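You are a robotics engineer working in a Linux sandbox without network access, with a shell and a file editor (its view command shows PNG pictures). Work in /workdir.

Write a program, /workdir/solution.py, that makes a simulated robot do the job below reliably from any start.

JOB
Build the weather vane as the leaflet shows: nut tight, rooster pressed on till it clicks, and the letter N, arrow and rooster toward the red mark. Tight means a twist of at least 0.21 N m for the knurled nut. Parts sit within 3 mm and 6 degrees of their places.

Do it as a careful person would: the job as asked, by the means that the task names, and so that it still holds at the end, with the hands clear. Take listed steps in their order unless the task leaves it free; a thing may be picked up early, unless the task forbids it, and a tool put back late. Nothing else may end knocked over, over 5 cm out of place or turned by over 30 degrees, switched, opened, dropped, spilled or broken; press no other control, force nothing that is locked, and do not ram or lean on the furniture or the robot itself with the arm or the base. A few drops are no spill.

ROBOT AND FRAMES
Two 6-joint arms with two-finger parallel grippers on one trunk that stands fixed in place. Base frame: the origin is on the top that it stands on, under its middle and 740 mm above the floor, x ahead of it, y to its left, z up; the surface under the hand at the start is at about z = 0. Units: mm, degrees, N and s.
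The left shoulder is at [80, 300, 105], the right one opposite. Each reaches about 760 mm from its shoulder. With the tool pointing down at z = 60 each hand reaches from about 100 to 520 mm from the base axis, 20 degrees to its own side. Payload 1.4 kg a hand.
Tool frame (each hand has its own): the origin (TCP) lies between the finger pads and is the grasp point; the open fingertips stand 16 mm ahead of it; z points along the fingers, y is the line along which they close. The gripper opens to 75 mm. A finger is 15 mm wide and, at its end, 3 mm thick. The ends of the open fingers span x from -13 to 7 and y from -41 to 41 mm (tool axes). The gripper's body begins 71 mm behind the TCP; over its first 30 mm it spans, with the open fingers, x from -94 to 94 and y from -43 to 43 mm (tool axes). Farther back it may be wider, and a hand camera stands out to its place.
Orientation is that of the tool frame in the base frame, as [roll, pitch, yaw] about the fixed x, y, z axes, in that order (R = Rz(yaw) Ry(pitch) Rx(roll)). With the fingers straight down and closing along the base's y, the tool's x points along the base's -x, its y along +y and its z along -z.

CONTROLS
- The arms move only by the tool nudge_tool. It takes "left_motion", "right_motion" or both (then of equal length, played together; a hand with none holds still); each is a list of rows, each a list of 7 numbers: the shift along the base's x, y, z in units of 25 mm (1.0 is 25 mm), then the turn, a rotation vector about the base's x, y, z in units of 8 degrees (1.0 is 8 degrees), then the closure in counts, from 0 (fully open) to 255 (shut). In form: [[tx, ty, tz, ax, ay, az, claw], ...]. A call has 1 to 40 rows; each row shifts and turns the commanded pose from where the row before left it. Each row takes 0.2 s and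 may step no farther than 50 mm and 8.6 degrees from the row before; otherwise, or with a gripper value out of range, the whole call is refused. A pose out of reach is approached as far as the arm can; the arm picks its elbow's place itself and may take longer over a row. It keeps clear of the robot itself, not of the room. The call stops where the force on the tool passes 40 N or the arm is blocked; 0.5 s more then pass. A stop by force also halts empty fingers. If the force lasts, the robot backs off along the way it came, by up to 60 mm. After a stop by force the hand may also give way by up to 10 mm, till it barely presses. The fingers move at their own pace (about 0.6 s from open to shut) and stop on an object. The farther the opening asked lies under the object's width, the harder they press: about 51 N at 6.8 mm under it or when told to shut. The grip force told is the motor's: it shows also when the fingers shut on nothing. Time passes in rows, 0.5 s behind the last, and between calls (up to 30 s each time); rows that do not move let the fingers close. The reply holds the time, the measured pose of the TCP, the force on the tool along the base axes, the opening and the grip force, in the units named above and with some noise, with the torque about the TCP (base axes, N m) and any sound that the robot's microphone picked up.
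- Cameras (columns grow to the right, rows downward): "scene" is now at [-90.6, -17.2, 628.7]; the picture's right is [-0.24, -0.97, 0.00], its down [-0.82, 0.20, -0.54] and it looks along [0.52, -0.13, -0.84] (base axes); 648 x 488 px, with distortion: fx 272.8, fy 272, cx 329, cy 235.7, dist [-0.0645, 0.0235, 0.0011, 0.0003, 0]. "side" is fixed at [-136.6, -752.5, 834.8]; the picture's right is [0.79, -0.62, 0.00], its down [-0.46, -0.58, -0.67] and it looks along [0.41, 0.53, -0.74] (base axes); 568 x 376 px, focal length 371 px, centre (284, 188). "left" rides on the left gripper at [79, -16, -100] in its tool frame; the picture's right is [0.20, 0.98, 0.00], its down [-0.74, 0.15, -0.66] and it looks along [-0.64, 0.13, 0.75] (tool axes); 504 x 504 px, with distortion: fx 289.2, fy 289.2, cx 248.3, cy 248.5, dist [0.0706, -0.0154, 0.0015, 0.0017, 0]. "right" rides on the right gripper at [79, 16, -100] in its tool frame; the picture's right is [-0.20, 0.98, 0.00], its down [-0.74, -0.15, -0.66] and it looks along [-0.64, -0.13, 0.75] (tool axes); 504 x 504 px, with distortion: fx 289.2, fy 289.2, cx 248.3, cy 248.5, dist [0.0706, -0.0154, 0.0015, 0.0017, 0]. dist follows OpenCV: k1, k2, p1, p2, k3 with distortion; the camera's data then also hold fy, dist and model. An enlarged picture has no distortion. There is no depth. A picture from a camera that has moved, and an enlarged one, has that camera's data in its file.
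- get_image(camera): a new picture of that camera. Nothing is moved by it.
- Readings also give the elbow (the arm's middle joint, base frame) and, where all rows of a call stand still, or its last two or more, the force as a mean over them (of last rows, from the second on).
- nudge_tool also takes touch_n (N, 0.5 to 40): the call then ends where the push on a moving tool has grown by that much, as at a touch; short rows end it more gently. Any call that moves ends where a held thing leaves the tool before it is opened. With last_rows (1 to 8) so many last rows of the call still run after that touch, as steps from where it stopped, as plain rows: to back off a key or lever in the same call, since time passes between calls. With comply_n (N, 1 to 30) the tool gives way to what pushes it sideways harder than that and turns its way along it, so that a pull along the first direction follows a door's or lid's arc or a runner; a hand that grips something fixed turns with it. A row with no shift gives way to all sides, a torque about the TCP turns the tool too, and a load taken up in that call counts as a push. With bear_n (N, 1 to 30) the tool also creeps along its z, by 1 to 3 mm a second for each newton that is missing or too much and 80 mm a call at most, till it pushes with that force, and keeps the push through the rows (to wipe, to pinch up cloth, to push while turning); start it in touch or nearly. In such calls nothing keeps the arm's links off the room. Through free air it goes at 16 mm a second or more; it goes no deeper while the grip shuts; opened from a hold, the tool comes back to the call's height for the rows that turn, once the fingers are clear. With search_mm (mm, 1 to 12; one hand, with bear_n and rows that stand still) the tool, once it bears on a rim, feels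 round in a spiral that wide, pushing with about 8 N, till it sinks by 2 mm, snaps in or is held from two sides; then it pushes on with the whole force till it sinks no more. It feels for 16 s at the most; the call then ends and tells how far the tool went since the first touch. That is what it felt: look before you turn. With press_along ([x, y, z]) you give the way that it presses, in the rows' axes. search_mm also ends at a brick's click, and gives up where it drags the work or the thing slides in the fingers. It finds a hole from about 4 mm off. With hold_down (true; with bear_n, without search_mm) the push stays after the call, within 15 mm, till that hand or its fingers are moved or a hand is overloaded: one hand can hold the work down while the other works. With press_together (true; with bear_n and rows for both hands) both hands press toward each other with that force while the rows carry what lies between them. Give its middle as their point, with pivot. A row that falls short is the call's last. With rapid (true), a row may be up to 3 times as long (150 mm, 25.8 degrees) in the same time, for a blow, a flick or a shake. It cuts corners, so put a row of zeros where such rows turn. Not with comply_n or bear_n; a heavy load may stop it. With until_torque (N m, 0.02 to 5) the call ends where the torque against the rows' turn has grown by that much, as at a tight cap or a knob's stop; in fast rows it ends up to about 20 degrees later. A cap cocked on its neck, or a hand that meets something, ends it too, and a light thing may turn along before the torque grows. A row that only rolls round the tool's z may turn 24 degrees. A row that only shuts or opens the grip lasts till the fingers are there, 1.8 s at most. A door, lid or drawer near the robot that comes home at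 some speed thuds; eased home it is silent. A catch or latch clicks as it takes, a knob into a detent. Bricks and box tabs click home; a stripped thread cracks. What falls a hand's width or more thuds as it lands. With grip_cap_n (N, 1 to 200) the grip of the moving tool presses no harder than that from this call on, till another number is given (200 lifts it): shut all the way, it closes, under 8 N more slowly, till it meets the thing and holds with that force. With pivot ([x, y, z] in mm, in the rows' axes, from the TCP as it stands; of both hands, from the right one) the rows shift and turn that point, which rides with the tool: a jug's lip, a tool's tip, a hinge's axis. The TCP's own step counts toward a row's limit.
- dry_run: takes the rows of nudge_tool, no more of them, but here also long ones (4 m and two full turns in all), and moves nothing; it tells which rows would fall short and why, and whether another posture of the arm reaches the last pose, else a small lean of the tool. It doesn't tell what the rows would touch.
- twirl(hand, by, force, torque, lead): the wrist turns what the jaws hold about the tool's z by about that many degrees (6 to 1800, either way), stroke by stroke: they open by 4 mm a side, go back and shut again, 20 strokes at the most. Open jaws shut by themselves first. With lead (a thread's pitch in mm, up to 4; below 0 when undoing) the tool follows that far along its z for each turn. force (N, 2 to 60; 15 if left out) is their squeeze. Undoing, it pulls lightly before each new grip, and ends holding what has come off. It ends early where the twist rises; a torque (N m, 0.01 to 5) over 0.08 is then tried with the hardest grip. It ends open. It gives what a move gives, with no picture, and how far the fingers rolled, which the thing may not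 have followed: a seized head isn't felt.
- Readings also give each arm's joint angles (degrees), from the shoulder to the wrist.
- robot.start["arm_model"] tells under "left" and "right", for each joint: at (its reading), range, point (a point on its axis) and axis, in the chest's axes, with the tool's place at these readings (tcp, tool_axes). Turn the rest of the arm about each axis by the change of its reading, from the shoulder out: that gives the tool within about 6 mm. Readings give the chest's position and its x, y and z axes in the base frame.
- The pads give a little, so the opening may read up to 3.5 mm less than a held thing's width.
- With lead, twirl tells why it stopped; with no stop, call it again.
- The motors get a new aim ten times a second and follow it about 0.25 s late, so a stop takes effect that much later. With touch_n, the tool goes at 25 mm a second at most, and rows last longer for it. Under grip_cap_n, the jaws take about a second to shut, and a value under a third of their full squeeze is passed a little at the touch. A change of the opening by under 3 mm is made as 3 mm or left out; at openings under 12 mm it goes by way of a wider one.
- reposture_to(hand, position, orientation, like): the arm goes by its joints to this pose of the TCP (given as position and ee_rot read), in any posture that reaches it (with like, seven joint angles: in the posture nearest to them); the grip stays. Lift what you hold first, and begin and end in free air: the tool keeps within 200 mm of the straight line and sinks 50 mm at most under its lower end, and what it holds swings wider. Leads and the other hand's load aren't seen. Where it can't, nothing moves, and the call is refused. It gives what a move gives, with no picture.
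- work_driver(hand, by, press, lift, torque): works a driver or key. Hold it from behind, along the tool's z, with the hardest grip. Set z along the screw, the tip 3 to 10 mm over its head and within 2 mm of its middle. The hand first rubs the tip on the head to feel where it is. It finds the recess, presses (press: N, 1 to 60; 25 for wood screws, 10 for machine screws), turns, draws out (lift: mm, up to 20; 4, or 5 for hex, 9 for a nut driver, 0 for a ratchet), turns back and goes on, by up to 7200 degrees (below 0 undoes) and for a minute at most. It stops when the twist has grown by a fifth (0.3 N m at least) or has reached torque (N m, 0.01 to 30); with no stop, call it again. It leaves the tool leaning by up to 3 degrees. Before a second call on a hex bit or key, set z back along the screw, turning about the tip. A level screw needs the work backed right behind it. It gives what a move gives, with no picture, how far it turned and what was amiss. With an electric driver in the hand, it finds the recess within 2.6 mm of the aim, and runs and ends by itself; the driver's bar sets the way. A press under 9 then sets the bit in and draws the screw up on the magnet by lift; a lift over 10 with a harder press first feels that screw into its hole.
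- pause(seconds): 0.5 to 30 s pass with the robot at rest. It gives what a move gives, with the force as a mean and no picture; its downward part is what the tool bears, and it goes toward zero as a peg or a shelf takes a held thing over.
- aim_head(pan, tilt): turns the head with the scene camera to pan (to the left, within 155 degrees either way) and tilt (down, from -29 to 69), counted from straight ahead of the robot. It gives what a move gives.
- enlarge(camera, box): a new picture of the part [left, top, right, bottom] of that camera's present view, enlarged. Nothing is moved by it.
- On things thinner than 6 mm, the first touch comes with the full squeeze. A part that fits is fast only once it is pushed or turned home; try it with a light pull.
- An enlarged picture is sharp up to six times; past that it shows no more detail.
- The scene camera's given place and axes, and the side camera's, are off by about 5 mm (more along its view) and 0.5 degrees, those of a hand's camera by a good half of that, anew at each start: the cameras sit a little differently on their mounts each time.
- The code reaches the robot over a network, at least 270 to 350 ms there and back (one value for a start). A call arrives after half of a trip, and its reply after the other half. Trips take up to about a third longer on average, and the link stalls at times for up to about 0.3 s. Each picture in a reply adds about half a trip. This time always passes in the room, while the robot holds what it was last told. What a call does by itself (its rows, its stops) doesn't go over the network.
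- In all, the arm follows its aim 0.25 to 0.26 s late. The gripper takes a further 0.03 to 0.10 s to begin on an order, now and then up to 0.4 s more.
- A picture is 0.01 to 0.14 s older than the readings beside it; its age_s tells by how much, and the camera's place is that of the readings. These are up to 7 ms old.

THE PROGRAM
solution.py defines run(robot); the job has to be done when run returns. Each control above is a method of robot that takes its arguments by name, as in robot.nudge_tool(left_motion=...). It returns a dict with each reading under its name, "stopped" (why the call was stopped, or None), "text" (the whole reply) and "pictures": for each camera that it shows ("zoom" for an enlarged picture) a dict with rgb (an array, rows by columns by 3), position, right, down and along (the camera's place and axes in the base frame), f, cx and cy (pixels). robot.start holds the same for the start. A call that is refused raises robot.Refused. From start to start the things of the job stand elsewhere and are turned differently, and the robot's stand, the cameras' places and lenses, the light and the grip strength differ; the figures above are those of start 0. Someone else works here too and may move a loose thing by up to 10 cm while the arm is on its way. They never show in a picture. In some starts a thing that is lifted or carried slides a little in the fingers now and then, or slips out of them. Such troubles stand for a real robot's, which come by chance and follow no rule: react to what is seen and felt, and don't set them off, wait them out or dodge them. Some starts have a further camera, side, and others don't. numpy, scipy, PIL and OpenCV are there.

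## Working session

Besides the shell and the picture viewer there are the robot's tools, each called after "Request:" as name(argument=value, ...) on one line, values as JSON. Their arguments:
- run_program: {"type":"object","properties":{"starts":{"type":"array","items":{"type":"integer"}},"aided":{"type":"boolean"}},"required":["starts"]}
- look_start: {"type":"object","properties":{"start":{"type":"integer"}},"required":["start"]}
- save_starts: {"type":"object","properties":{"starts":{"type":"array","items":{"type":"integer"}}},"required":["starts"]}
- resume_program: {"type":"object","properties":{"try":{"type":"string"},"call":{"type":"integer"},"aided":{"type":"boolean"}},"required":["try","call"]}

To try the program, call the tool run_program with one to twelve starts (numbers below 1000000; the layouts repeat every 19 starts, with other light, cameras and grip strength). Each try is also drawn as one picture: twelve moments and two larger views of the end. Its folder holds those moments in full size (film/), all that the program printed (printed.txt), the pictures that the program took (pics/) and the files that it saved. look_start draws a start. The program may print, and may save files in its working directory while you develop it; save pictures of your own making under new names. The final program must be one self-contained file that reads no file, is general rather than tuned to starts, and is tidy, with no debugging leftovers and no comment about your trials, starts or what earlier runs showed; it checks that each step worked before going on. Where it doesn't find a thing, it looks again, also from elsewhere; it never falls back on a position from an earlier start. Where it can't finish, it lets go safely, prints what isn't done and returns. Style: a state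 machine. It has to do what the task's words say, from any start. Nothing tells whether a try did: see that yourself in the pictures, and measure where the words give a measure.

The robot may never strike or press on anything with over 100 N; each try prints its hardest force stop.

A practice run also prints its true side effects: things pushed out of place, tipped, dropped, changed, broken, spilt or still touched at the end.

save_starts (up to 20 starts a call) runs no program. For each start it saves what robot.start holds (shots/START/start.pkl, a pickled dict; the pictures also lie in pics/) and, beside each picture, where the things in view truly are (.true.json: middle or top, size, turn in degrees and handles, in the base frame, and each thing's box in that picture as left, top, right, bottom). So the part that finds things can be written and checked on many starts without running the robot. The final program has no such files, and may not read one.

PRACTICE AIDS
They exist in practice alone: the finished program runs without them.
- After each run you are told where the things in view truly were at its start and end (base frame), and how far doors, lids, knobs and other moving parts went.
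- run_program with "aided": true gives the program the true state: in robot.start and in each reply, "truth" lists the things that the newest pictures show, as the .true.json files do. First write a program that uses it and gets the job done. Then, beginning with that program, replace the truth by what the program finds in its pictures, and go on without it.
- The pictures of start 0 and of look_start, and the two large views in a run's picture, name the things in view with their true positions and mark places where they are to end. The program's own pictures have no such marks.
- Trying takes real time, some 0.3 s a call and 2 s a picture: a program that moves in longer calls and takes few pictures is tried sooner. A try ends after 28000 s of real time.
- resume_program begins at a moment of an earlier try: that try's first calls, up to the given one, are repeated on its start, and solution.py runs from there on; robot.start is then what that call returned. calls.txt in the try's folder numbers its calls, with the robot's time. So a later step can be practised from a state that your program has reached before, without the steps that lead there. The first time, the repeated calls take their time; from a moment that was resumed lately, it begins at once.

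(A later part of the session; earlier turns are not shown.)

```bash
cd /workdir && cat src/s30_vision.py src/s32_detect.py
```

```text
# ---------------------------------------------------------------- matching shapes to pictures

class View:
    """One picture, free of distortion, with the camera's pose as the robot gives it."""

    def __init__(self, picture):
        self.given = pose(np.array([picture[axis] for axis in ("right", "down", "along")]).T, picture["position"])
        left, _, right = np.linalg.svd(self.given[:3, :3])
        self.given[:3, :3] = left @ right
        self.focal = np.array([picture["f"], picture.get("fy", picture["f"])])
        self.centre = np.array([picture["cx"], picture["cy"]]) - 0.5
        self.rgb = np.ascontiguousarray(picture["rgb"])
        self.size = np.array(self.rgb.shape[1::-1])
        self.valid = np.ones(self.rgb.shape[:2], np.uint8)
        if "dist" in picture:
            matrix = np.r_[np.c_[np.diag(self.focal), self.centre], [(0, 0, 1)]]
            maps = cv2.initUndistortRectifyMap(matrix, np.array(picture["dist"], float), None, matrix,
                                               tuple(self.size), cv2.CV_32FC1)
            self.rgb = cv2.remap(self.rgb, *maps, cv2.INTER_CUBIC, borderMode=cv2.BORDER_REPLICATE)
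            self.valid = cv2.erode(cv2.remap(self.valid, *maps, cv2.INTER_NEAREST), np.ones((7, 7), np.uint8))
        self._slopes = {}

    def slopes(self, blur):
        """Gradients along columns and rows of the three colours, on a scale that favours dark tones."""
        if blur not in self._slopes:
            tone = cv2.GaussianBlur(np.log(self.rgb.astype(np.float32) + 40), (0, 0), blur)
            self._slopes[blur] = [cv2.Sobel(tone, -1, *axis, ksize=3, scale=blur / 8) for axis in ((1, 0), (0, 1))]
        return self._slopes[blur]

    def responses(self, stride):
        """For twelve directions, how much each pixel (of every stride) looks like an edge across that direction."""
        if ("responses", stride) not in self._slopes:
            gx, gy = (slope[::stride, ::stride] for slope in self.slopes(1.0 if stride == 1 else 0.75 * stride))
            xx, xy, yy = dot(gx, gx), dot(gx, gy), dot(gy, gy)
            maps = []
            for c, s in rz(np.arange(12) * 15)[:, :2, 0].astype(np.float32):
                across = np.maximum(c * c * xx + 2 * c * s * xy + s * s * yy, 0)
                response = np.maximum(np.sqrt(across) - 1.5 * np.sqrt(np.maximum(xx + yy - across, 0)), 0)
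                maps.append(response / (response + 0.06))
            self._slopes["responses", stride] = maps
        return self._slopes["responses", stride]

    def project(self, points):
        """Pixels of points given in the camera's frame."""
        return points[..., :2] / points[..., 2:] * self.focal + self.centre

    def ray(self, pixels):
        return np.concatenate([(pixels - self.centre) / self.focal, np.ones(np.shape(pixels)[:-1] + (1,))], -1)

    def shows(self, pixels, border=3):
        inside = ((pixels > border) & (pixels < self.size - 1 - border)).all(-1)
        x, y = np.moveaxis(np.where(inside[..., None], pixels, 0).astype(int), -1, 0)
        return inside & (self.valid[y, x] > 0)


def sample(image, pixels):
    pixels = pixels.astype(np.float32)
    return cv2.remap(image, pixels[..., 0], pixels[..., 1], cv2.INTER_LINEAR)


class Edges:
    """The edges of one shape that a view should show; poses and faces are given in the camera's frame."""

    def __init__(self, view, shape, where, faces, most=500):
        self.view = view
        points, normals, colours, outer = shape.outline_from(inverse(where)[:3, 3])
        seen = carry(where, points)
        keep = np.flatnonzero(seen[:, 2] > 20)
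        keep = keep[view.shows(view.project(seen[keep]))]
        if len(keep) > 2 * most:
            keep = np.random.default_rng(0).choice(keep, 2 * most, replace=False)
        keep = keep[~hidden(seen[keep], carry(where, shape.faces))][:most if len(keep) == 2 * most else None]
        count = len(keep)
        keep = keep[~hidden(seen[keep], faces)]
        self.unhidden = len(keep) / max(count, 1)
        self.points, self.colours, self.outer = points[keep], colours[keep], outer[keep]
        self.pixels = view.project(seen[keep])
        self.normals = unit((normals[keep] @ where[:3, :3].T)[:, :2] / view.focal)
        self.scale = view.focal[0] / np.median(seen[keep, 2]) if len(keep) else 1.0  # pixels to the mm
        self.dark = self.outer & (self.colours == BLACK)

    def search(self, reach):
        """Finds, along each edge point's normal, where the picture has edges of that direction."""
        blur = 1.0 if reach < 9 else 1.5
        steps = np.arange(-np.ceil(reach) - 1, np.ceil(reach) + 2)
        line = self.pixels[:, None] + self.normals[:, None] * steps[:, None]
        tangent = self.normals[:, None, ::-1] * (1, -1)
        gx, gy = (sum(sample(slope, line + k * tangent) for k in (-1.5, 0, 1.5)) / 3 for slope in self.view.slopes(blur))
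        nx, ny = self.normals.T[:, :, None, None]
        rise = gx * nx + gy * ny
        across, along = norm(rise), norm(gx * ny - gy * nx)
        before, here, after = across[:, :-2], across[:, 1:-1], across[:, 2:]
        peak = (here >= before) & (here > after) & (here > 2 * along[:, 1:-1])
        self.strength = peak * here ** 3 / (here ** 3 + 0.022 ** 3) * (0.5 + here / (here + 0.15))
        self.strength[self.dark[:, None] & (rise[:, 1:-1].sum(-1) < 0)] *= 0.3
        self.offsets = steps[1:-1] + peak * 0.5 * (after - before) / np.maximum(2 * here - before - after, 1e-9)

    def pull(self, where, spread):
        """For the shape at this pose: each point's miss in pixels, its weight, and its slopes for a small motion."""
        seen = carry(where, self.points)
        at = dot(self.view.project(seen) - self.pixels, self.normals)
        misses = self.offsets - at[:, None]
        votes = self.strength * np.exp(-0.5 * (misses / spread) ** 2)
        total = votes.sum(1)
        lateral = self.normals * self.view.focal / seen[:, 2:]
        slope = np.c_[lateral, -dot(lateral, seen[:, :2]) / seen[:, 2]]
        return (dot(votes, misses) / (total + 1e-12), total / (total + 0.3),
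                np.c_[slope, np.cross(seen - where[:3, 3], slope) * DEG])

    def support(self, where):
        """The share of edge points that have an edge of the picture right at them; inner edges count for less."""
        at = dot(self.view.project(carry(where, self.points)) - self.pixels, self.normals)
        close = np.abs(self.offsets - at[:, None]) < max(1.2, 0.4 * self.scale)
        return float(np.average((self.strength * close).max(1) > 0.25, weights=np.where(self.outer, 1, 0.3)))


def best_shift(view, edges, reach):
    """The shift in pixels, up to reach, that lays the edges best on those of the picture, and its score."""
    if len(edges.pixels) < 10:
        return np.zeros(2), 0.0
    stride = int(np.clip(reach / 15, 1, 4))
    span = int(reach / stride) + 1
    bins = np.round(np.arctan2(edges.normals[:, 1], edges.normals[:, 0]) / DEG / 15).astype(int) % 12
    score = np.zeros((2 * span + 1, 2 * span + 1), np.float32)
    for k in np.unique(bins):
        response = np.pad(view.responses(stride)[k], span + 1)
        for x, y in np.round(edges.pixels[bins == k] / stride).astype(int) + 1:
            score += response[y:y + 2 * span + 1, x:x + 2 * span + 1]
    off = np.linspace(-1, 1, 2 * span + 1) ** 2
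    score *= 1 - 0.1 * (off[:, None] + off)
    y, x = np.unravel_index(score.argmax(), score.shape)
    return (np.array([x, y]) - span) * float(stride), float(score.max()) / (len(edges.pixels) + 10)


def model_noise(where):
    """Covariance of the errors that remain when a shape fits a picture, for its pose in the camera's frame."""
    noise = np.diag(np.square([0.12, 0.12, 0.12, 0.15, 0.15, 0.15]))
    noise[:3, :3] += np.outer(where[:3, 3], where[:3, 3]) * 0.004 ** 2
    return noise


class Match:
    """A shape laid on a picture's edges, given its expected pose in the camera's frame and that pose's covariance.

    The result is the pose, the share of edges found, and what the picture tells (information and pull) about it.
    """

    def __init__(self, view, shape, expected, covariance, faces, worth=25):
        self.view, self.shape, self.expected, self.covariance, self.faces = view, shape, expected, covariance, faces
        self.worth, self.prior = worth, np.linalg.inv(covariance)
        self.pose, self.found, self.count = expected, 0.0, 0
        self.information, self.pull = np.zeros((6, 6)), np.zeros(6)
        edges = Edges(view, shape, expected, faces)
        self.unhidden = edges.unhidden
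        if len(edges.points) < 10:
            return
        results = [self.refine(*start) for start in self.starts(edges)]
        _, self.pose, self.found, self.count, self.information, self.pull = max(results, key=lambda result: result[0])

    def distance(self, covariance):
        """By how many standard deviations what was seen differs from the expected pose, were this its covariance."""
        drive = self.pull + self.information @ difference(self.pose, self.expected)
        step = np.linalg.solve(self.information + np.linalg.inv(covariance), drive)
        free = np.linalg.solve(self.information + self.prior, drive)
        return float(np.sqrt(max(drive @ (free - step) + free @ self.prior @ free, 0)))

    def starts(self, edges):
        """Poses to begin from, each with the search distance that it needs."""
        arms = carry(self.expected, edges.points) - self.expected[:3, 3]
        middle = arms.mean(0)
        sight = unit(middle + self.expected[:3, 3])
        across = np.linalg.svd(sight[None])[2][1:]
        motion = np.c_[across, np.cross(middle, across) * DEG]
        spread = motion @ self.covariance @ motion.T
        gain = self.covariance @ motion.T @ np.linalg.inv(spread + 0.1 * np.eye(2))
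        rest = self.covariance - gain @ motion @ self.covariance
        depth = np.sqrt(sight @ rest[:3, :3] @ sight)
        size = np.percentile(norm(arms - middle), 90)
        values, axes = np.linalg.eigh(rest[3:, 3:])
        sway = 0 if self.shape.round and abs(axes[:, 2] @ self.expected[:3, 2]) > 0.9 else np.sqrt(values[2]) * DEG * size
        reach = 3 * np.sqrt(np.linalg.eigvalsh(spread)[1])
        zoom = depth * size / norm(self.expected[:3, 3])
        if max(reach, 3 * sway) < 2.5:
            return [(self.expected, 2.5)]
        count = int(min(2.5 * sway / max(2, size / 25), 12))
        trials = []
        for share in np.linspace(-2.5, 2.5, 2 * count + 1) if count else [0]:
            guess = moved(self.expected, rest[:, 3:] @ axes[:, 2] / np.sqrt(values[2]) * share)
            pixels, score = best_shift(self.view, Edges(self.view, self.shape, guess, self.faces, 200),
                                       min(max(reach, 2) * edges.scale, 200))
            pixel = self.view.project(middle + self.expected[:3, 3])
            step = (self.view.ray(pixel + pixels) - self.view.ray(pixel)) * (middle + self.expected[:3, 3])[2]
            trials.append((score * (1 - 0.01 * share ** 2), moved(guess, gain @ across @ step)))
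        trials.sort(key=lambda trial: -trial[0])
        reach = float(np.clip(2 + 2 * zoom + min(sway, 1.5), 2.5, 8))
        return [(where, reach) for _, where in trials[:2] + [(0, self.expected)]]

    def refine(self, where, reach):
        found, total, drive = 0.0, np.zeros((6, 6)), np.zeros(6)
        for reach in (reach, (reach + 1) / 2, 1.2):
            edges = Edges(self.view, self.shape, where, self.faces)
            if len(edges.points) < 10:
                return -1.0, where, 0.0, 0, total, drive
            pixels = float(np.clip(reach * edges.scale, 3, 40))
            edges.search(pixels)
            for share in (0.6, 0.45, 0.45, 0.3, 0.3, 0.2, 0.2):
                miss, weight, slope = edges.pull(where, max(pixels * share, 0.8))
                weight = weight * min(1, self.worth / (weight.sum() + 1e-9)) / np.hypot(0.4, 0.12 * edges.scale) ** 2
                total, drive = slope.T @ (slope * weight[:, None]), slope.T @ (weight * miss)
                # Blur and glare make a thing look stouter or slimmer all round, which says nothing about its distance.
                link, stout = slope.T @ (weight * edges.outer), weight @ edges.outer + np.hypot(0.4, 0.1 * edges.scale) ** -2
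                total, drive = total - np.outer(link, link) / stout, drive - link * ((weight * miss) @ edges.outer) / stout
                step = np.linalg.solve(total + self.prior, drive + self.prior @ difference(self.expected, where))
                where, drive = moved(where, step), drive - total @ step
            found = edges.support(where)
        off = difference(where, self.expected)
        return found - 0.003 * off @ self.prior @ off, where, found, len(edges.points), total, drive


# ---------------------------------------------------------------- searching a picture by colours

def probes(colour, weight, points, frame=np.eye(4)):
    """Points of a thing that should show a colour or, with a negative weight, should not."""
    points = carry(frame, np.reshape(points, (-1, 3)))
    return np.c_[points, np.full(len(points), colour), np.full(len(points), weight / len(points))]


def circle(radius, z, count=8, start=0):
    return rz(start + np.arange(count) * 360 / count)[..., 0] * radius + z * UP


def grid(xs, ys, zs):
    return np.array(list(itertools.product(*map(np.atleast_1d, (xs, ys, zs)))), float)


class Pattern:
    """How a thing on the table is known by its colours: one point that must match, the turns to try, more points."""

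    def __init__(self, colour, point, turns, spacing, *more):
        self.colour, self.point, self.turns, self.spacing, self.probes = colour, np.array(point), turns, spacing, np.vstack(more)


def round_pattern(colour, radius, z, clear):
    return Pattern(colour, (0, 0, z), [0], 2, probes(colour, 2, circle(0.65 * radius, z)),
                   probes(colour, -1, circle(clear, z, 12)), probes(TABLE, 0.7, circle(clear + 5, z, 12)))


PATTERNS = {
    "base": Pattern(BLACK, (0, 0, 35), range(0, 360, 5), 4, probes(BLACK, 1, circle(27, 19)),
                    probes(RED, 1, [(47, 12, 14), (47, -12, 14), (68, 0, 14)]),
                    probes(WOOD, 2, grid((-76, -55, -25, 0, 25, 55, 76), (-58, 58), 14)),
                    probes(WOOD, -1, np.vstack([grid((-70, 0, 70), (-80, 80), 7), grid((-98, 98), (-50, 0, 50), 7)]))),
    "holder": Pattern(WOOD, (0, 0, 10), range(0, 360, 4), 6, probes(WOOD, 2, grid((-115, -60, 0, 60, 115), (-68, 0, 68), 10)),
                      probes(BRASS, 2, grid((-90, -30, 30, 90), -45, (36, 55))),
                      probes(COPPER, 1, [(-60, 45, 68), (-45, 45, 62), (-28, 45, 85), (-75, 45, 88)]),
                      probes(WOOD, -2, np.vstack([grid((-140, 140), (-50, 0, 50), 5), grid((-90, -30, 30, 90), -90, 5)]))),
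    "can": Pattern(GREEN, (0, 0, 100), range(0, 360, 10), 15, probes(GREEN, 2, grid((-85, 0, 85), 0, (10, 70, 140))),
                   probes(GREEN, 1, grid((-40, 0, 40), (-60, 60), 10)), probes(TABLE, 2, grid((-110, -60, 0, 60, 110), -105, 0)),
                   probes(GREEN, 1, [(-150, 0, 85), (-190, 0, 120), (-230, 0, 165), (20, 0, 285), (130, 0, 150)]),
                   probes(GREEN, -1, [(150, 0, 10), (-150, 0, 10), (-110, 0, 240)])),
    "leaflet": Pattern(WOOD, carry(SHEET, (-150, 212, 0)), range(-180, 0, 2), 5,
                       probes(WOOD, 3, [(-182, 218, 0), (-140, 215, 0), (82, 225, 0), (111, 258, 0), (31, 172, 0), (2, 141, 0),
                                        (102, 58, 0), (142, 58, 0), (102, 32, 0), (142, 32, 0), (-39, 20, 0)], SHEET),
                       probes(WOOD, -3, np.vstack([grid((-100, 30, 70, 180), 45, 0), grid((-195, -110, -40, 45, 125), 240, 0)]), SHEET)),
    "stand": Pattern(WOOD, (0, 0, 10), range(0, 180, 15), 4, probes(WOOD, 2, grid((-27, 0, 27), (-22, 22), 10)),
                     probes(WOOD, -2, circle(56, 5)), probes(COPPER, -1, circle(15, 10)), probes(TABLE, 1, circle(60, 0))),
    "cross": Pattern(BLACK, (0, 0, 12), range(0, 90, 3), 3, probes(BLACK, 2, circle(85, 9, 4)),
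                     probes(BLACK, 1, [circle(r, 4, 4) for r in (30, 50, 65)]),
                     probes(BLACK, -2, [circle(r, 4, 4, 45) for r in (45, 85)])),
    "arrow": Pattern(BLACK, (0, 0, 24), range(0, 360, 3), 3, probes(BLACK, 2, grid((-95, -75, -45, 40, 65, 98, 110), 0, 24)),
                     probes(BLACK, 1, grid((-108, -85, 0), 0, (11, 38))), probes(BLACK, -0.5, grid((75, 125), 0, (8, 41))),
                     probes(BLACK, -2, grid((-100, -45, 45, 70, 125), (-30, 30), 24))),
    "large ball": round_pattern(COPPER, 30, 25, 42), "small ball": round_pattern(COPPER, 20, 16, 27),
    "sleeve": round_pattern(BLACK, 14, 12, 30), "nut": round_pattern(BRASS, 15, 7, 26)}


def uncovered(view, eye, faces):
    """Which pixels show none of these faces."""
    free = view.valid.copy()
    corners = carry(inverse(eye), faces)
    for triangle in view.project(corners[corners[..., 2].min(1) > 10]):
        cv2.fillConvexPoly(free, np.clip(triangle, -9999, 9999).astype(np.int32), 0)
    return free


def colour_maps(view, eye, free):
    """For each colour, how much each pixel speaks for (1) or against (-1) it; the table's colour counts as neutral."""
    def above(value, limit, soft):
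        return np.clip((value - limit) / soft, -1, 1)

    spots = carry(inverse(eye), grid(np.arange(50, 600, 10), np.arange(-600, 500, 10), 0))
    spots = view.project(spots[spots[:, 2] > 20])
    x, y = spots[view.shows(spots)].astype(int).T
    table = view.rgb[y, x][free[y, x] > 0]
    table = table if len(table) > 50 else view.rgb.reshape(-1, 3)
    bright = table[table.sum(1, dtype=int) >= np.percentile(table.sum(1, dtype=int), 30)]
    if (bright.max(1) < 250).mean() > 0.05:
        bright = bright[bright.max(1) < 250]
    tone = np.log((cv2.GaussianBlur(view.rgb.astype(np.float32), (0, 0), 0.6) + 8) / (np.median(bright, 0) + 8))
    light, red, yellow = tone.mean(-1), tone[..., 0] - tone[..., 1], tone[..., 1] - tone[..., 2]
    maps = np.zeros((TABLE + 1,) + free.shape, np.float32)
    maps[BLACK] = np.minimum(above(-light, 0.6, 0.25), above(-np.abs(red), -0.2, 0.08))
    maps[COPPER] = np.minimum(above(red, 0.23, 0.08), above(yellow, 0.15, 0.1))
    maps[BRASS] = np.minimum(above(yellow - np.maximum(red, 0), 0.2, 0.08), above(red, -0.2, 0.05))
    maps[WOOD] = np.minimum(above(red + yellow, 0.18, 0.1), above(red, 0.03, 0.05))
    maps[RED] = above(red - yellow, 0.28, 0.1)
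    maps[GREEN] = np.minimum(above(-red, 0.25, 0.1), above(-light, 0.2, 0.2))
    maps[TABLE] = np.minimum(above(light, -0.5, 0.2), above(-np.hypot(red, yellow), -0.2, 0.06))
    return maps


def candidates(view, eye, maps, pattern, count=3):
    """The best places for a pattern on the table, as (score, pose); a full match scores 1."""
    def read(points, colours):
        seen = carry(inverse(eye), points)
        pixels = view.project(seen)
        inside = view.shows(pixels, 1) & (seen[..., 2] > 20)
        x, y = np.moveaxis(np.where(inside[..., None], pixels + 0.5, 0).astype(int), -1, 0)
        return maps[colours, y, x] * inside

    xs, ys = np.meshgrid(np.arange(-100, 950, pattern.spacing), np.arange(-950, 950, pattern.spacing))
    spots = np.c_[xs.ravel(), ys.ravel(), np.full(xs.size, pattern.point[2])]
    spots = spots[read(spots, pattern.colour) > 0.1]
    if not len(spots):
        return []
    weights = pattern.probes[:, 4] / np.abs(pattern.probes[:, 4]).sum()
    scores = np.array([read(spots[:, None] + (pattern.probes[:, :3] - pattern.point) @ rz(turn).T,
                            pattern.probes[:, 3].astype(int)) @ weights for turn in pattern.turns])
    found = []
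    while len(found) < count and scores.max() > 0.25:
        best = np.argwhere(scores > scores.max() - 1e-3)
        turn, spot = best[len(best) // 2]
        rot = rz(pattern.turns[turn])
        found.append((float(scores[turn, spot]), pose(rot, spots[spot] - rot @ pattern.point)))
        scores[:, norm(spots - spots[spot]) < 35] = 0
    return found
```

```bash
cd /workdir && cat src/s35_belief.py src/s40_plan.py
```

```text
# ---------------------------------------------------------------- what is believed about the robot and the things

class Belief:
    """Jointly Gaussian knowledge of named groups of six numbers (mm and degrees)."""

    def __init__(self):
        self.mean, self.covariance, self.places, self.used = np.zeros(0), np.zeros((0, 0)), {}, set()

    def __getitem__(self, name):
        self.used.add(name)
        return self.mean[self.places[name]]

    def fade(self, name, share, spread):
        """Keeps only a share of what is known about a group; the rest is drawn anew with this spread."""
        if name not in self.places:
            self.places[name] = slice(len(self.mean), len(self.mean) + 6)
            self.mean, self.covariance = np.pad(self.mean, (0, 6)), np.pad(self.covariance, (0, 6))
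        place = self.places[name]
        self.mean[place] *= share
        self.covariance[place] *= share
        self.covariance[:, place] *= share
        self.loosen(name, np.multiply(spread, np.sqrt(1 - share ** 2)))

    def loosen(self, name, spread, axes=np.eye(3)):
        """Adds this spread, along and about the given axes, to a group."""
        root = np.kron(np.eye(2), axes) * spread
        self.covariance[self.places[name], self.places[name]] += root @ root.T

    def slopes(self, function):
        """The pose that the function gives, and how it changes with each number."""
        self.used = set()
        value, slopes = function(), np.zeros((6, len(self.mean)))
        for k in [k for name in self.used for k in range(len(self.mean))[self.places[name]]]:
            self.mean[k] += 1e-3
            other = function()
            self.mean[k] -= 1e-3
            turn = other[:3, :3] @ value[:3, :3].T
            slopes[:, k] = np.r_[other[:3, 3] - value[:3, 3], turn[[2, 0, 1], [1, 2, 0]] / DEG] * 1e3
        return value, slopes

    def expect(self, function):
        value, slopes = self.slopes(function)
        return value, slopes @ self.covariance @ slopes.T

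    def redefine(self, name, slopes):
        """The group now stands for the deviation of another quantity, which has these slopes."""
        change = np.eye(len(self.mean))
        change[self.places[name]] = slopes
        self.covariance = change @ self.covariance @ change.T
        self.mean[self.places[name]] = 0

    def learn(self, function, seen, information, pull=np.zeros(6), noise=np.zeros((6, 6))):
        """Takes in that the function's pose was seen at this pose, with this information and remaining pull."""
        before = self.mean.copy()
        for _ in range(4):
            value, slopes = self.slopes(function)
            off = difference(value, seen) + slopes @ (before - self.mean)
            link = self.covariance @ slopes.T
            gain = link @ np.linalg.inv(np.eye(6) + information @ (slopes @ link + noise))
            step = before + gain @ (pull - information @ off) - self.mean
            self.mean += step
            if np.abs(step).max() < 0.7:
                break
        self.covariance -= gain @ information @ link.T
        self.covariance = (self.covariance + self.covariance.T) / 2


ON_TABLE = np.array([8, 8, 0.2, 0.15, 0.15, 4])


class Thing:
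    """A thing whose pose is believed relative to its parent: the table (None), another thing or an arm."""

    def __init__(self, belief, name):
        self.belief, self.name, self.shape = belief, name, SHAPES[name]
        self.parent = self.anchor = self.entry = None

    def put(self, parent, anchor, spread, entry=0):
        """The thing is at the anchor, give or take the spread, and comes free when it is lifted by entry."""
        self.parent, self.anchor, self.entry = parent, anchor, entry
        self.belief.fade(self.name, 0, spread)

    def relative(self):
        return self.anchor @ twist(self.belief[self.name])

    def pose(self):
        return self.parent.pose() @ self.relative() if self.parent else self.relative()

    def pass_to(self, parent, symmetry=np.eye(4)):
        """Changes the parent, or the choice among frames in which the thing looks the same, and keeps what is known."""
        def relative():
            return (inverse(parent.pose()) @ self.pose() if parent else self.pose()) @ symmetry

        anchor = relative()
        self.belief.redefine(self.name, self.belief.slopes(lambda: inverse(anchor) @ relative())[1])
        self.parent, self.anchor = parent, anchor

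    def bearers(self):
        """The things that this one rests on, from below, and then itself."""
        return (self.parent.bearers() if isinstance(self.parent, Thing) else []) + [self]

    def points(self):
        return carry(self.pose(), self.shape.hull())

    def solids(self):
        where = self.pose()
        return [solid.at(where) for solid in self.shape.solids]


class Arm:
    """An arm's readings, and the errors that lie between them and where its tool and camera truly are."""
    DRIFT = (1.2, 1.2, 1.2, 0.25, 0.25, 0.25)

    def __init__(self, belief, hand, reply):
        self.belief, self.hand, self.claw, self.load, self.calibrated = belief, hand, 0, None, False
        self.update(reply)
        self.looked, self.aim = self.joints, self.read
        for name, spread in (("joints", (1.5, 1.5, 1.5, 2, 2.5, 2.5)), ("foot", (2, 2, 2, 0.5, 0.5, 0.5)),
                             ("flange", (2.5, 2.5, 4, 0.3, 0.3, 0.3)), ("drift", self.DRIFT)):
            belief.fade((hand, name), 0, spread)

    def update(self, reply):
        roll, pitch, yaw = reply[self.hand + "_ee_rot"]
        self.set_read(pose(rz(yaw) @ ry(pitch) @ rx(roll), reply[self.hand + "_position"]))
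        self.gap = reply[self.hand + "_finger_gap"]
        self.force = np.array(reply.get(self.hand + "_mean force") or reply[self.hand + "_contact_force"], float)
        self.torque = np.array(reply[self.hand + "_torque"], float)

    def set_read(self, read):
        self.read, self.joints = read, backward(self.hand, read)

    def memory(self, joints):
        """How much of the error found at the last look still holds at these joint angles."""
        return np.exp(-(norm(joints - self.looked) / 45) ** 2)

    def refresh(self):
        """Before a look: the error that no model explains has changed with the posture."""
        if norm(self.joints - self.looked) > 0.3:
            self.belief.fade((self.hand, "drift"), 0.98 * self.memory(self.joints), self.DRIFT)
            self.looked = self.joints

    def _ends(self, joints):
        foot = shift(*SHOULDER[self.hand])
        return (foot @ twist(self.belief[self.hand, "foot"]) @ inverse(foot),
                twist(self.belief[self.hand, "flange"] + self.belief[self.hand, "drift"] * self.memory(joints)))

    def pose(self):
        foot, flange = self._ends(self.joints)
        return foot @ forward(self.hand, self.joints + self.belief[self.hand, "joints"]) @ flange

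    def joints_for(self, where):
        """The joint readings at which the tool truly has this pose."""
        joints = self.looked
        for _ in range(2):
            foot, flange = self._ends(joints)
            joints = backward(self.hand, inverse(foot) @ where @ inverse(flange)) - self.belief[self.hand, "joints"]
        return joints

    def room(self, poses):
        """Degrees left to the nearest joint limit, for many poses of the tool."""
        foot, flange = self._ends(self.joints)
        return joint_room(self.hand, backward(self.hand, inverse(foot) @ poses @ inverse(flange)) - self.belief[self.hand, "joints"])

    def reading_for(self, where):
        return forward(self.hand, self.joints_for(where))

    def true_joints(self):
        return backward(self.hand, self.pose())

    def faces(self):
        frames = [pose(rot, at) for at, rot in links(self.hand, self.true_joints())]
        return np.vstack([carry(frame, faces) for frame, faces in zip(frames, (*ARM_FACES, hand_faces(self.hand, self.gap)))])


class Camera:
    """The scene camera, or one that rides on an arm."""

    def __init__(self, belief, name, picture, arm=None):
        self.belief, self.name, self.arm = belief, name, arm
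        view = View(picture)
        self.mount = inverse(arm.read) @ view.given if arm else view.given
        self.size, self.distortion = view.size, np.array(picture.get("dist", np.zeros(5)), float)
        self.matrix = np.r_[np.c_[np.diag(view.focal), view.centre], [(0, 0, 1)]]
        belief.fade((name, "mount"), 0, (2.7, 2.7, 5, 0.5, 0.5, 0.5) if arm else (5, 5, 9, 0.5, 0.5, 0.5))

    def seat(self):
        return self.mount @ twist(self.belief[self.name, "mount"])

    def pose(self):
        return self.arm.pose() @ self.seat() if self.arm else self.seat()

    def pixels(self, points):
        """Where points appear in the full, distorted picture."""
        seen = carry(inverse(self.pose()), points)
        rays = np.c_[np.clip(seen[:, :2] / np.maximum(seen[:, 2:], 1), -1.5, 1.5), np.ones(len(seen))]
        return cv2.projectPoints(rays, np.zeros(3), np.zeros(3), self.matrix, self.distortion)[0][:, 0]

    def box(self, points, margin):
        """The part of the picture that holds these points with a margin (mm) around them."""
        pixels = np.clip(self.pixels(points), 0, self.size)
        low, high = pixels.min(0), pixels.max(0)
        spare = 2 * margin * self.matrix[0, 0] / norm(np.mean(points, 0) - self.pose()[:3, 3])
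        size = np.clip(((high - low + spare) / self.size).max(), 1 / 6, 1) * self.size
        corner = np.clip((low + high - size) / 2, 0, self.size - size)
        return [float(value) for value in (*corner, *(corner + size))]


# ---------------------------------------------------------------- clearance and paths

def _rod(a, b, radius, count):
    return [(*p, radius) for p in np.linspace(a, b, count)]


def _finger_balls():
    """Balls (x, y beyond the pad, z, radius) that fill one finger."""
    balls = []
    for z, far, thick in ((13, -10, 4), (6, -13, 5), (-2, -17, 7), (-11, -22, 10), (-22, -30, 14), (-35, -42, 19),
                          (-48, -58, 24), (-60, -94, 24)):
        r = thick / 2
        balls += _rod((9 - r, r, z), (far + r, r, z), r, int(np.ceil((9 - far) / max(thick * 0.8, 5))))
    return np.array(balls)


FINGER_BALLS = _finger_balls()
BODY_BALLS = np.array([(x, y, -84, 15) for x in np.linspace(-80, -8, 5) for y in np.linspace(-30, 30, 4)]
                      + _rod((-44, 0, -115), (-44, 0, -170), 33, 4) + [(-85, 0, -110, 20)])
ARM_BALLS = (np.array(_rod((0, 0, 60), (0, 0, 264), 44, 6)),
             np.array(_rod((-45, 0, 30), (-60, 0, 245), 40, 7)),
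             np.array([(0, 0, -30, 38), (45, 0, -74, 36), (70, 0, -74, 30)]))


@functools.lru_cache
def hand_balls(hand, gap):
    camera = np.array([79, 16 * SIDE[hand], -101])
    fingers = [(FINGER_BALLS + (0, gap / 2, 0, 0)) * (1, side, 1, 1) for side in (1, -1)]
    return np.vstack(fingers + [BODY_BALLS, _rod((-5, 0, -135), camera, 7, 9), [(*camera, 18)]])


def place_balls(at, rot, balls):
    """Balls given in a frame (or in many frames at once) in the outer frame."""
    centres = balls[:, :3] @ np.swapaxes(rot, -1, -2) + at[..., None, :]
    return np.concatenate([centres, np.broadcast_to(balls[:, 3:], centres.shape[:-1] + (1,))], -1)


def gaps(these, those):
    """The distances between two sets of balls."""
    a, b = these[..., :3], those[..., :3]
    squares = dot(a, a)[..., None] + dot(b, b)[..., None, :] - 2 * a @ np.swapaxes(b, -1, -2)
    return np.sqrt(np.maximum(squares, 0)) - these[..., 3:] - those[..., None, :, 3]


def as_balls(points, radius):
    return np.c_[points, np.full(len(points), radius)]


STAND = [post(130, 0, 25), post(60, 0, 600, -10), block(120, 120, 540, 720, -90)] + [
    solid for x, y, _ in SHOULDER.values() for solid in (post(100, 0, 145, x + 5, y), block(80, 205, 0, 8, x, y))]


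COARSE_HAND = np.array([(-44, 0, -85, 72), (-44, 0, -150, 40), (-15, 0, -25, 58), (70, 0, -104, 32), (25, 0, -120, 22)])


class Space:
    """The room as one arm meets it, with what its hand holds; the other arm may take any of the given postures."""

    def __init__(self, hand, gap, solids, postures=(), load=np.zeros((0, 4)), floor=0):
        self.hand, self.gap, self.load, self.floor, self.solids = hand, gap, load, floor, list(solids) + STAND
        self.other = np.vstack([np.zeros((0, 4))] + [
            place_balls(*link, balls) for joints in postures
            for link, balls in zip(links(HANDS[hand == "right"], joints), (*ARM_BALLS, COARSE_HAND))])

    def clearance(self, joints, gap=None, tips=1, floor=None):
        """The least distance to anything, for each set of joint angles; that of the fingertips counts tips times."""
        hand = np.vstack([hand_balls(self.hand, self.gap if gap is None else gap), self.load])
        upper, fore, wrist, tool = (place_balls(*link, balls) for link, balls in
                                    zip(links(self.hand, np.atleast_2d(joints)), (*ARM_BALLS, hand)))
        balls = np.concatenate([upper[:, 2:], fore, wrist, tool], 1)
        centres, radii = balls[..., :3], balls[..., 3]
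        least = centres[..., 2] - radii - (self.floor if floor is None else floor)
        low, high = centres.min((0, 1)), centres.max((0, 1))
        for solid in self.solids:
            middle = solid.frame[:3, 3]
            if norm(middle - np.clip(middle, low, high)) < norm(solid.half) + 100:
                least = np.minimum(least, solid.distance(centres) - radii)
        least[:, -len(hand):] *= np.where(hand[:, 2] > -15, tips, 1)
        least = least.min(1)
        for mine, theirs, spare in ((balls, self.other[None], 10), (tool, upper, 0)):
            if theirs.shape[1]:
                least = np.minimum(least, gaps(mine, theirs).min((1, 2)) - spare)
        return least

    def way_out(self, tool, then):
        """Where the tool best goes in a straight line to get out of a tight spot and have room in the space that follows."""
        best, most = tool, -np.inf
        for direction in (-tool[:3, 2], unit(UP - tool[:3, 2]), UP, unit(UP + tool[:3, 0]), -tool[:3, 2] * (1, 1, 0)):
            poses = np.array([shift(*direction * mm) @ tool for mm in range(0, 140, 7)])
            way = backward(self.hand, poses)
            clear, room = self.clearance(way, floor=0), joint_room(self.hand, way)
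            usable = np.cumprod((clear > min(clear[0] - 1.5, 8)) & (room > min(room[0] - 0.5, 2)))
            clear = np.where(usable, np.minimum(np.minimum(clear, then.clearance(way)), 26), -np.inf)
            if clear.max() > most + 2:
                best, most = poses[clear.argmax()], clear.max()
            if most == 26:
                break
        return best

    def route(self, start, goal, margin):
        """Joint-space waypoints that keep the margin, except near an end that lies closer; None if there are none."""
        ends = np.minimum(self.clearance([start, goal]) - 1, margin)

        def free(a, b):
            way = np.linspace(a, b, int(np.abs(b - a).max() / 2) + 2)
            need = np.minimum(*(end + 0.5 * np.abs(way - q).max(1) for end, q in zip(ends, (start, goal))))
            need = np.minimum(need, margin)
            return all((self.clearance(way[k::4]) >= need[k::4]).all() for k in (2, 0, 1, 3) if len(way) > k)

        if free(start, goal):
            return [goal]
        random = np.random.default_rng(0)
        low = np.maximum(LIMITS[self.hand][:, 0] + 3, np.minimum(start, goal) - 50)
        high = np.minimum(LIMITS[self.hand][:, 1] - 3, np.maximum(start, goal) + 50)
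        low[2] = max(low[2], 30)
        trees = [[start]], [[goal]]
        for turn in range(1200):
            mine, theirs = trees[turn % 2], trees[1 - turn % 2]
            aim = random.uniform(low, high)
            branch = min(mine, key=lambda way: norm(way[-1] - aim))
            new = branch[-1] + (aim - branch[-1]) * min(1, random.uniform(6, 45) / norm(aim - branch[-1]))
            if not free(branch[-1], new):
                continue
            mine.append(branch + [new])
            meeting = min(theirs, key=lambda way: norm(way[-1] - new))
            if free(new, meeting[-1]):
                way = (mine[-1] + meeting[::-1])[::1 if turn % 2 == 0 else -1]
                short = [0]
                while short[-1] < len(way) - 1:
                    short.append(next(k for k in range(len(way) - 1, short[-1], -1)
                                      if k == short[-1] + 1 or free(way[short[-1]], way[k])))
                return [way[k] for k in short[1:]]
        return None
```

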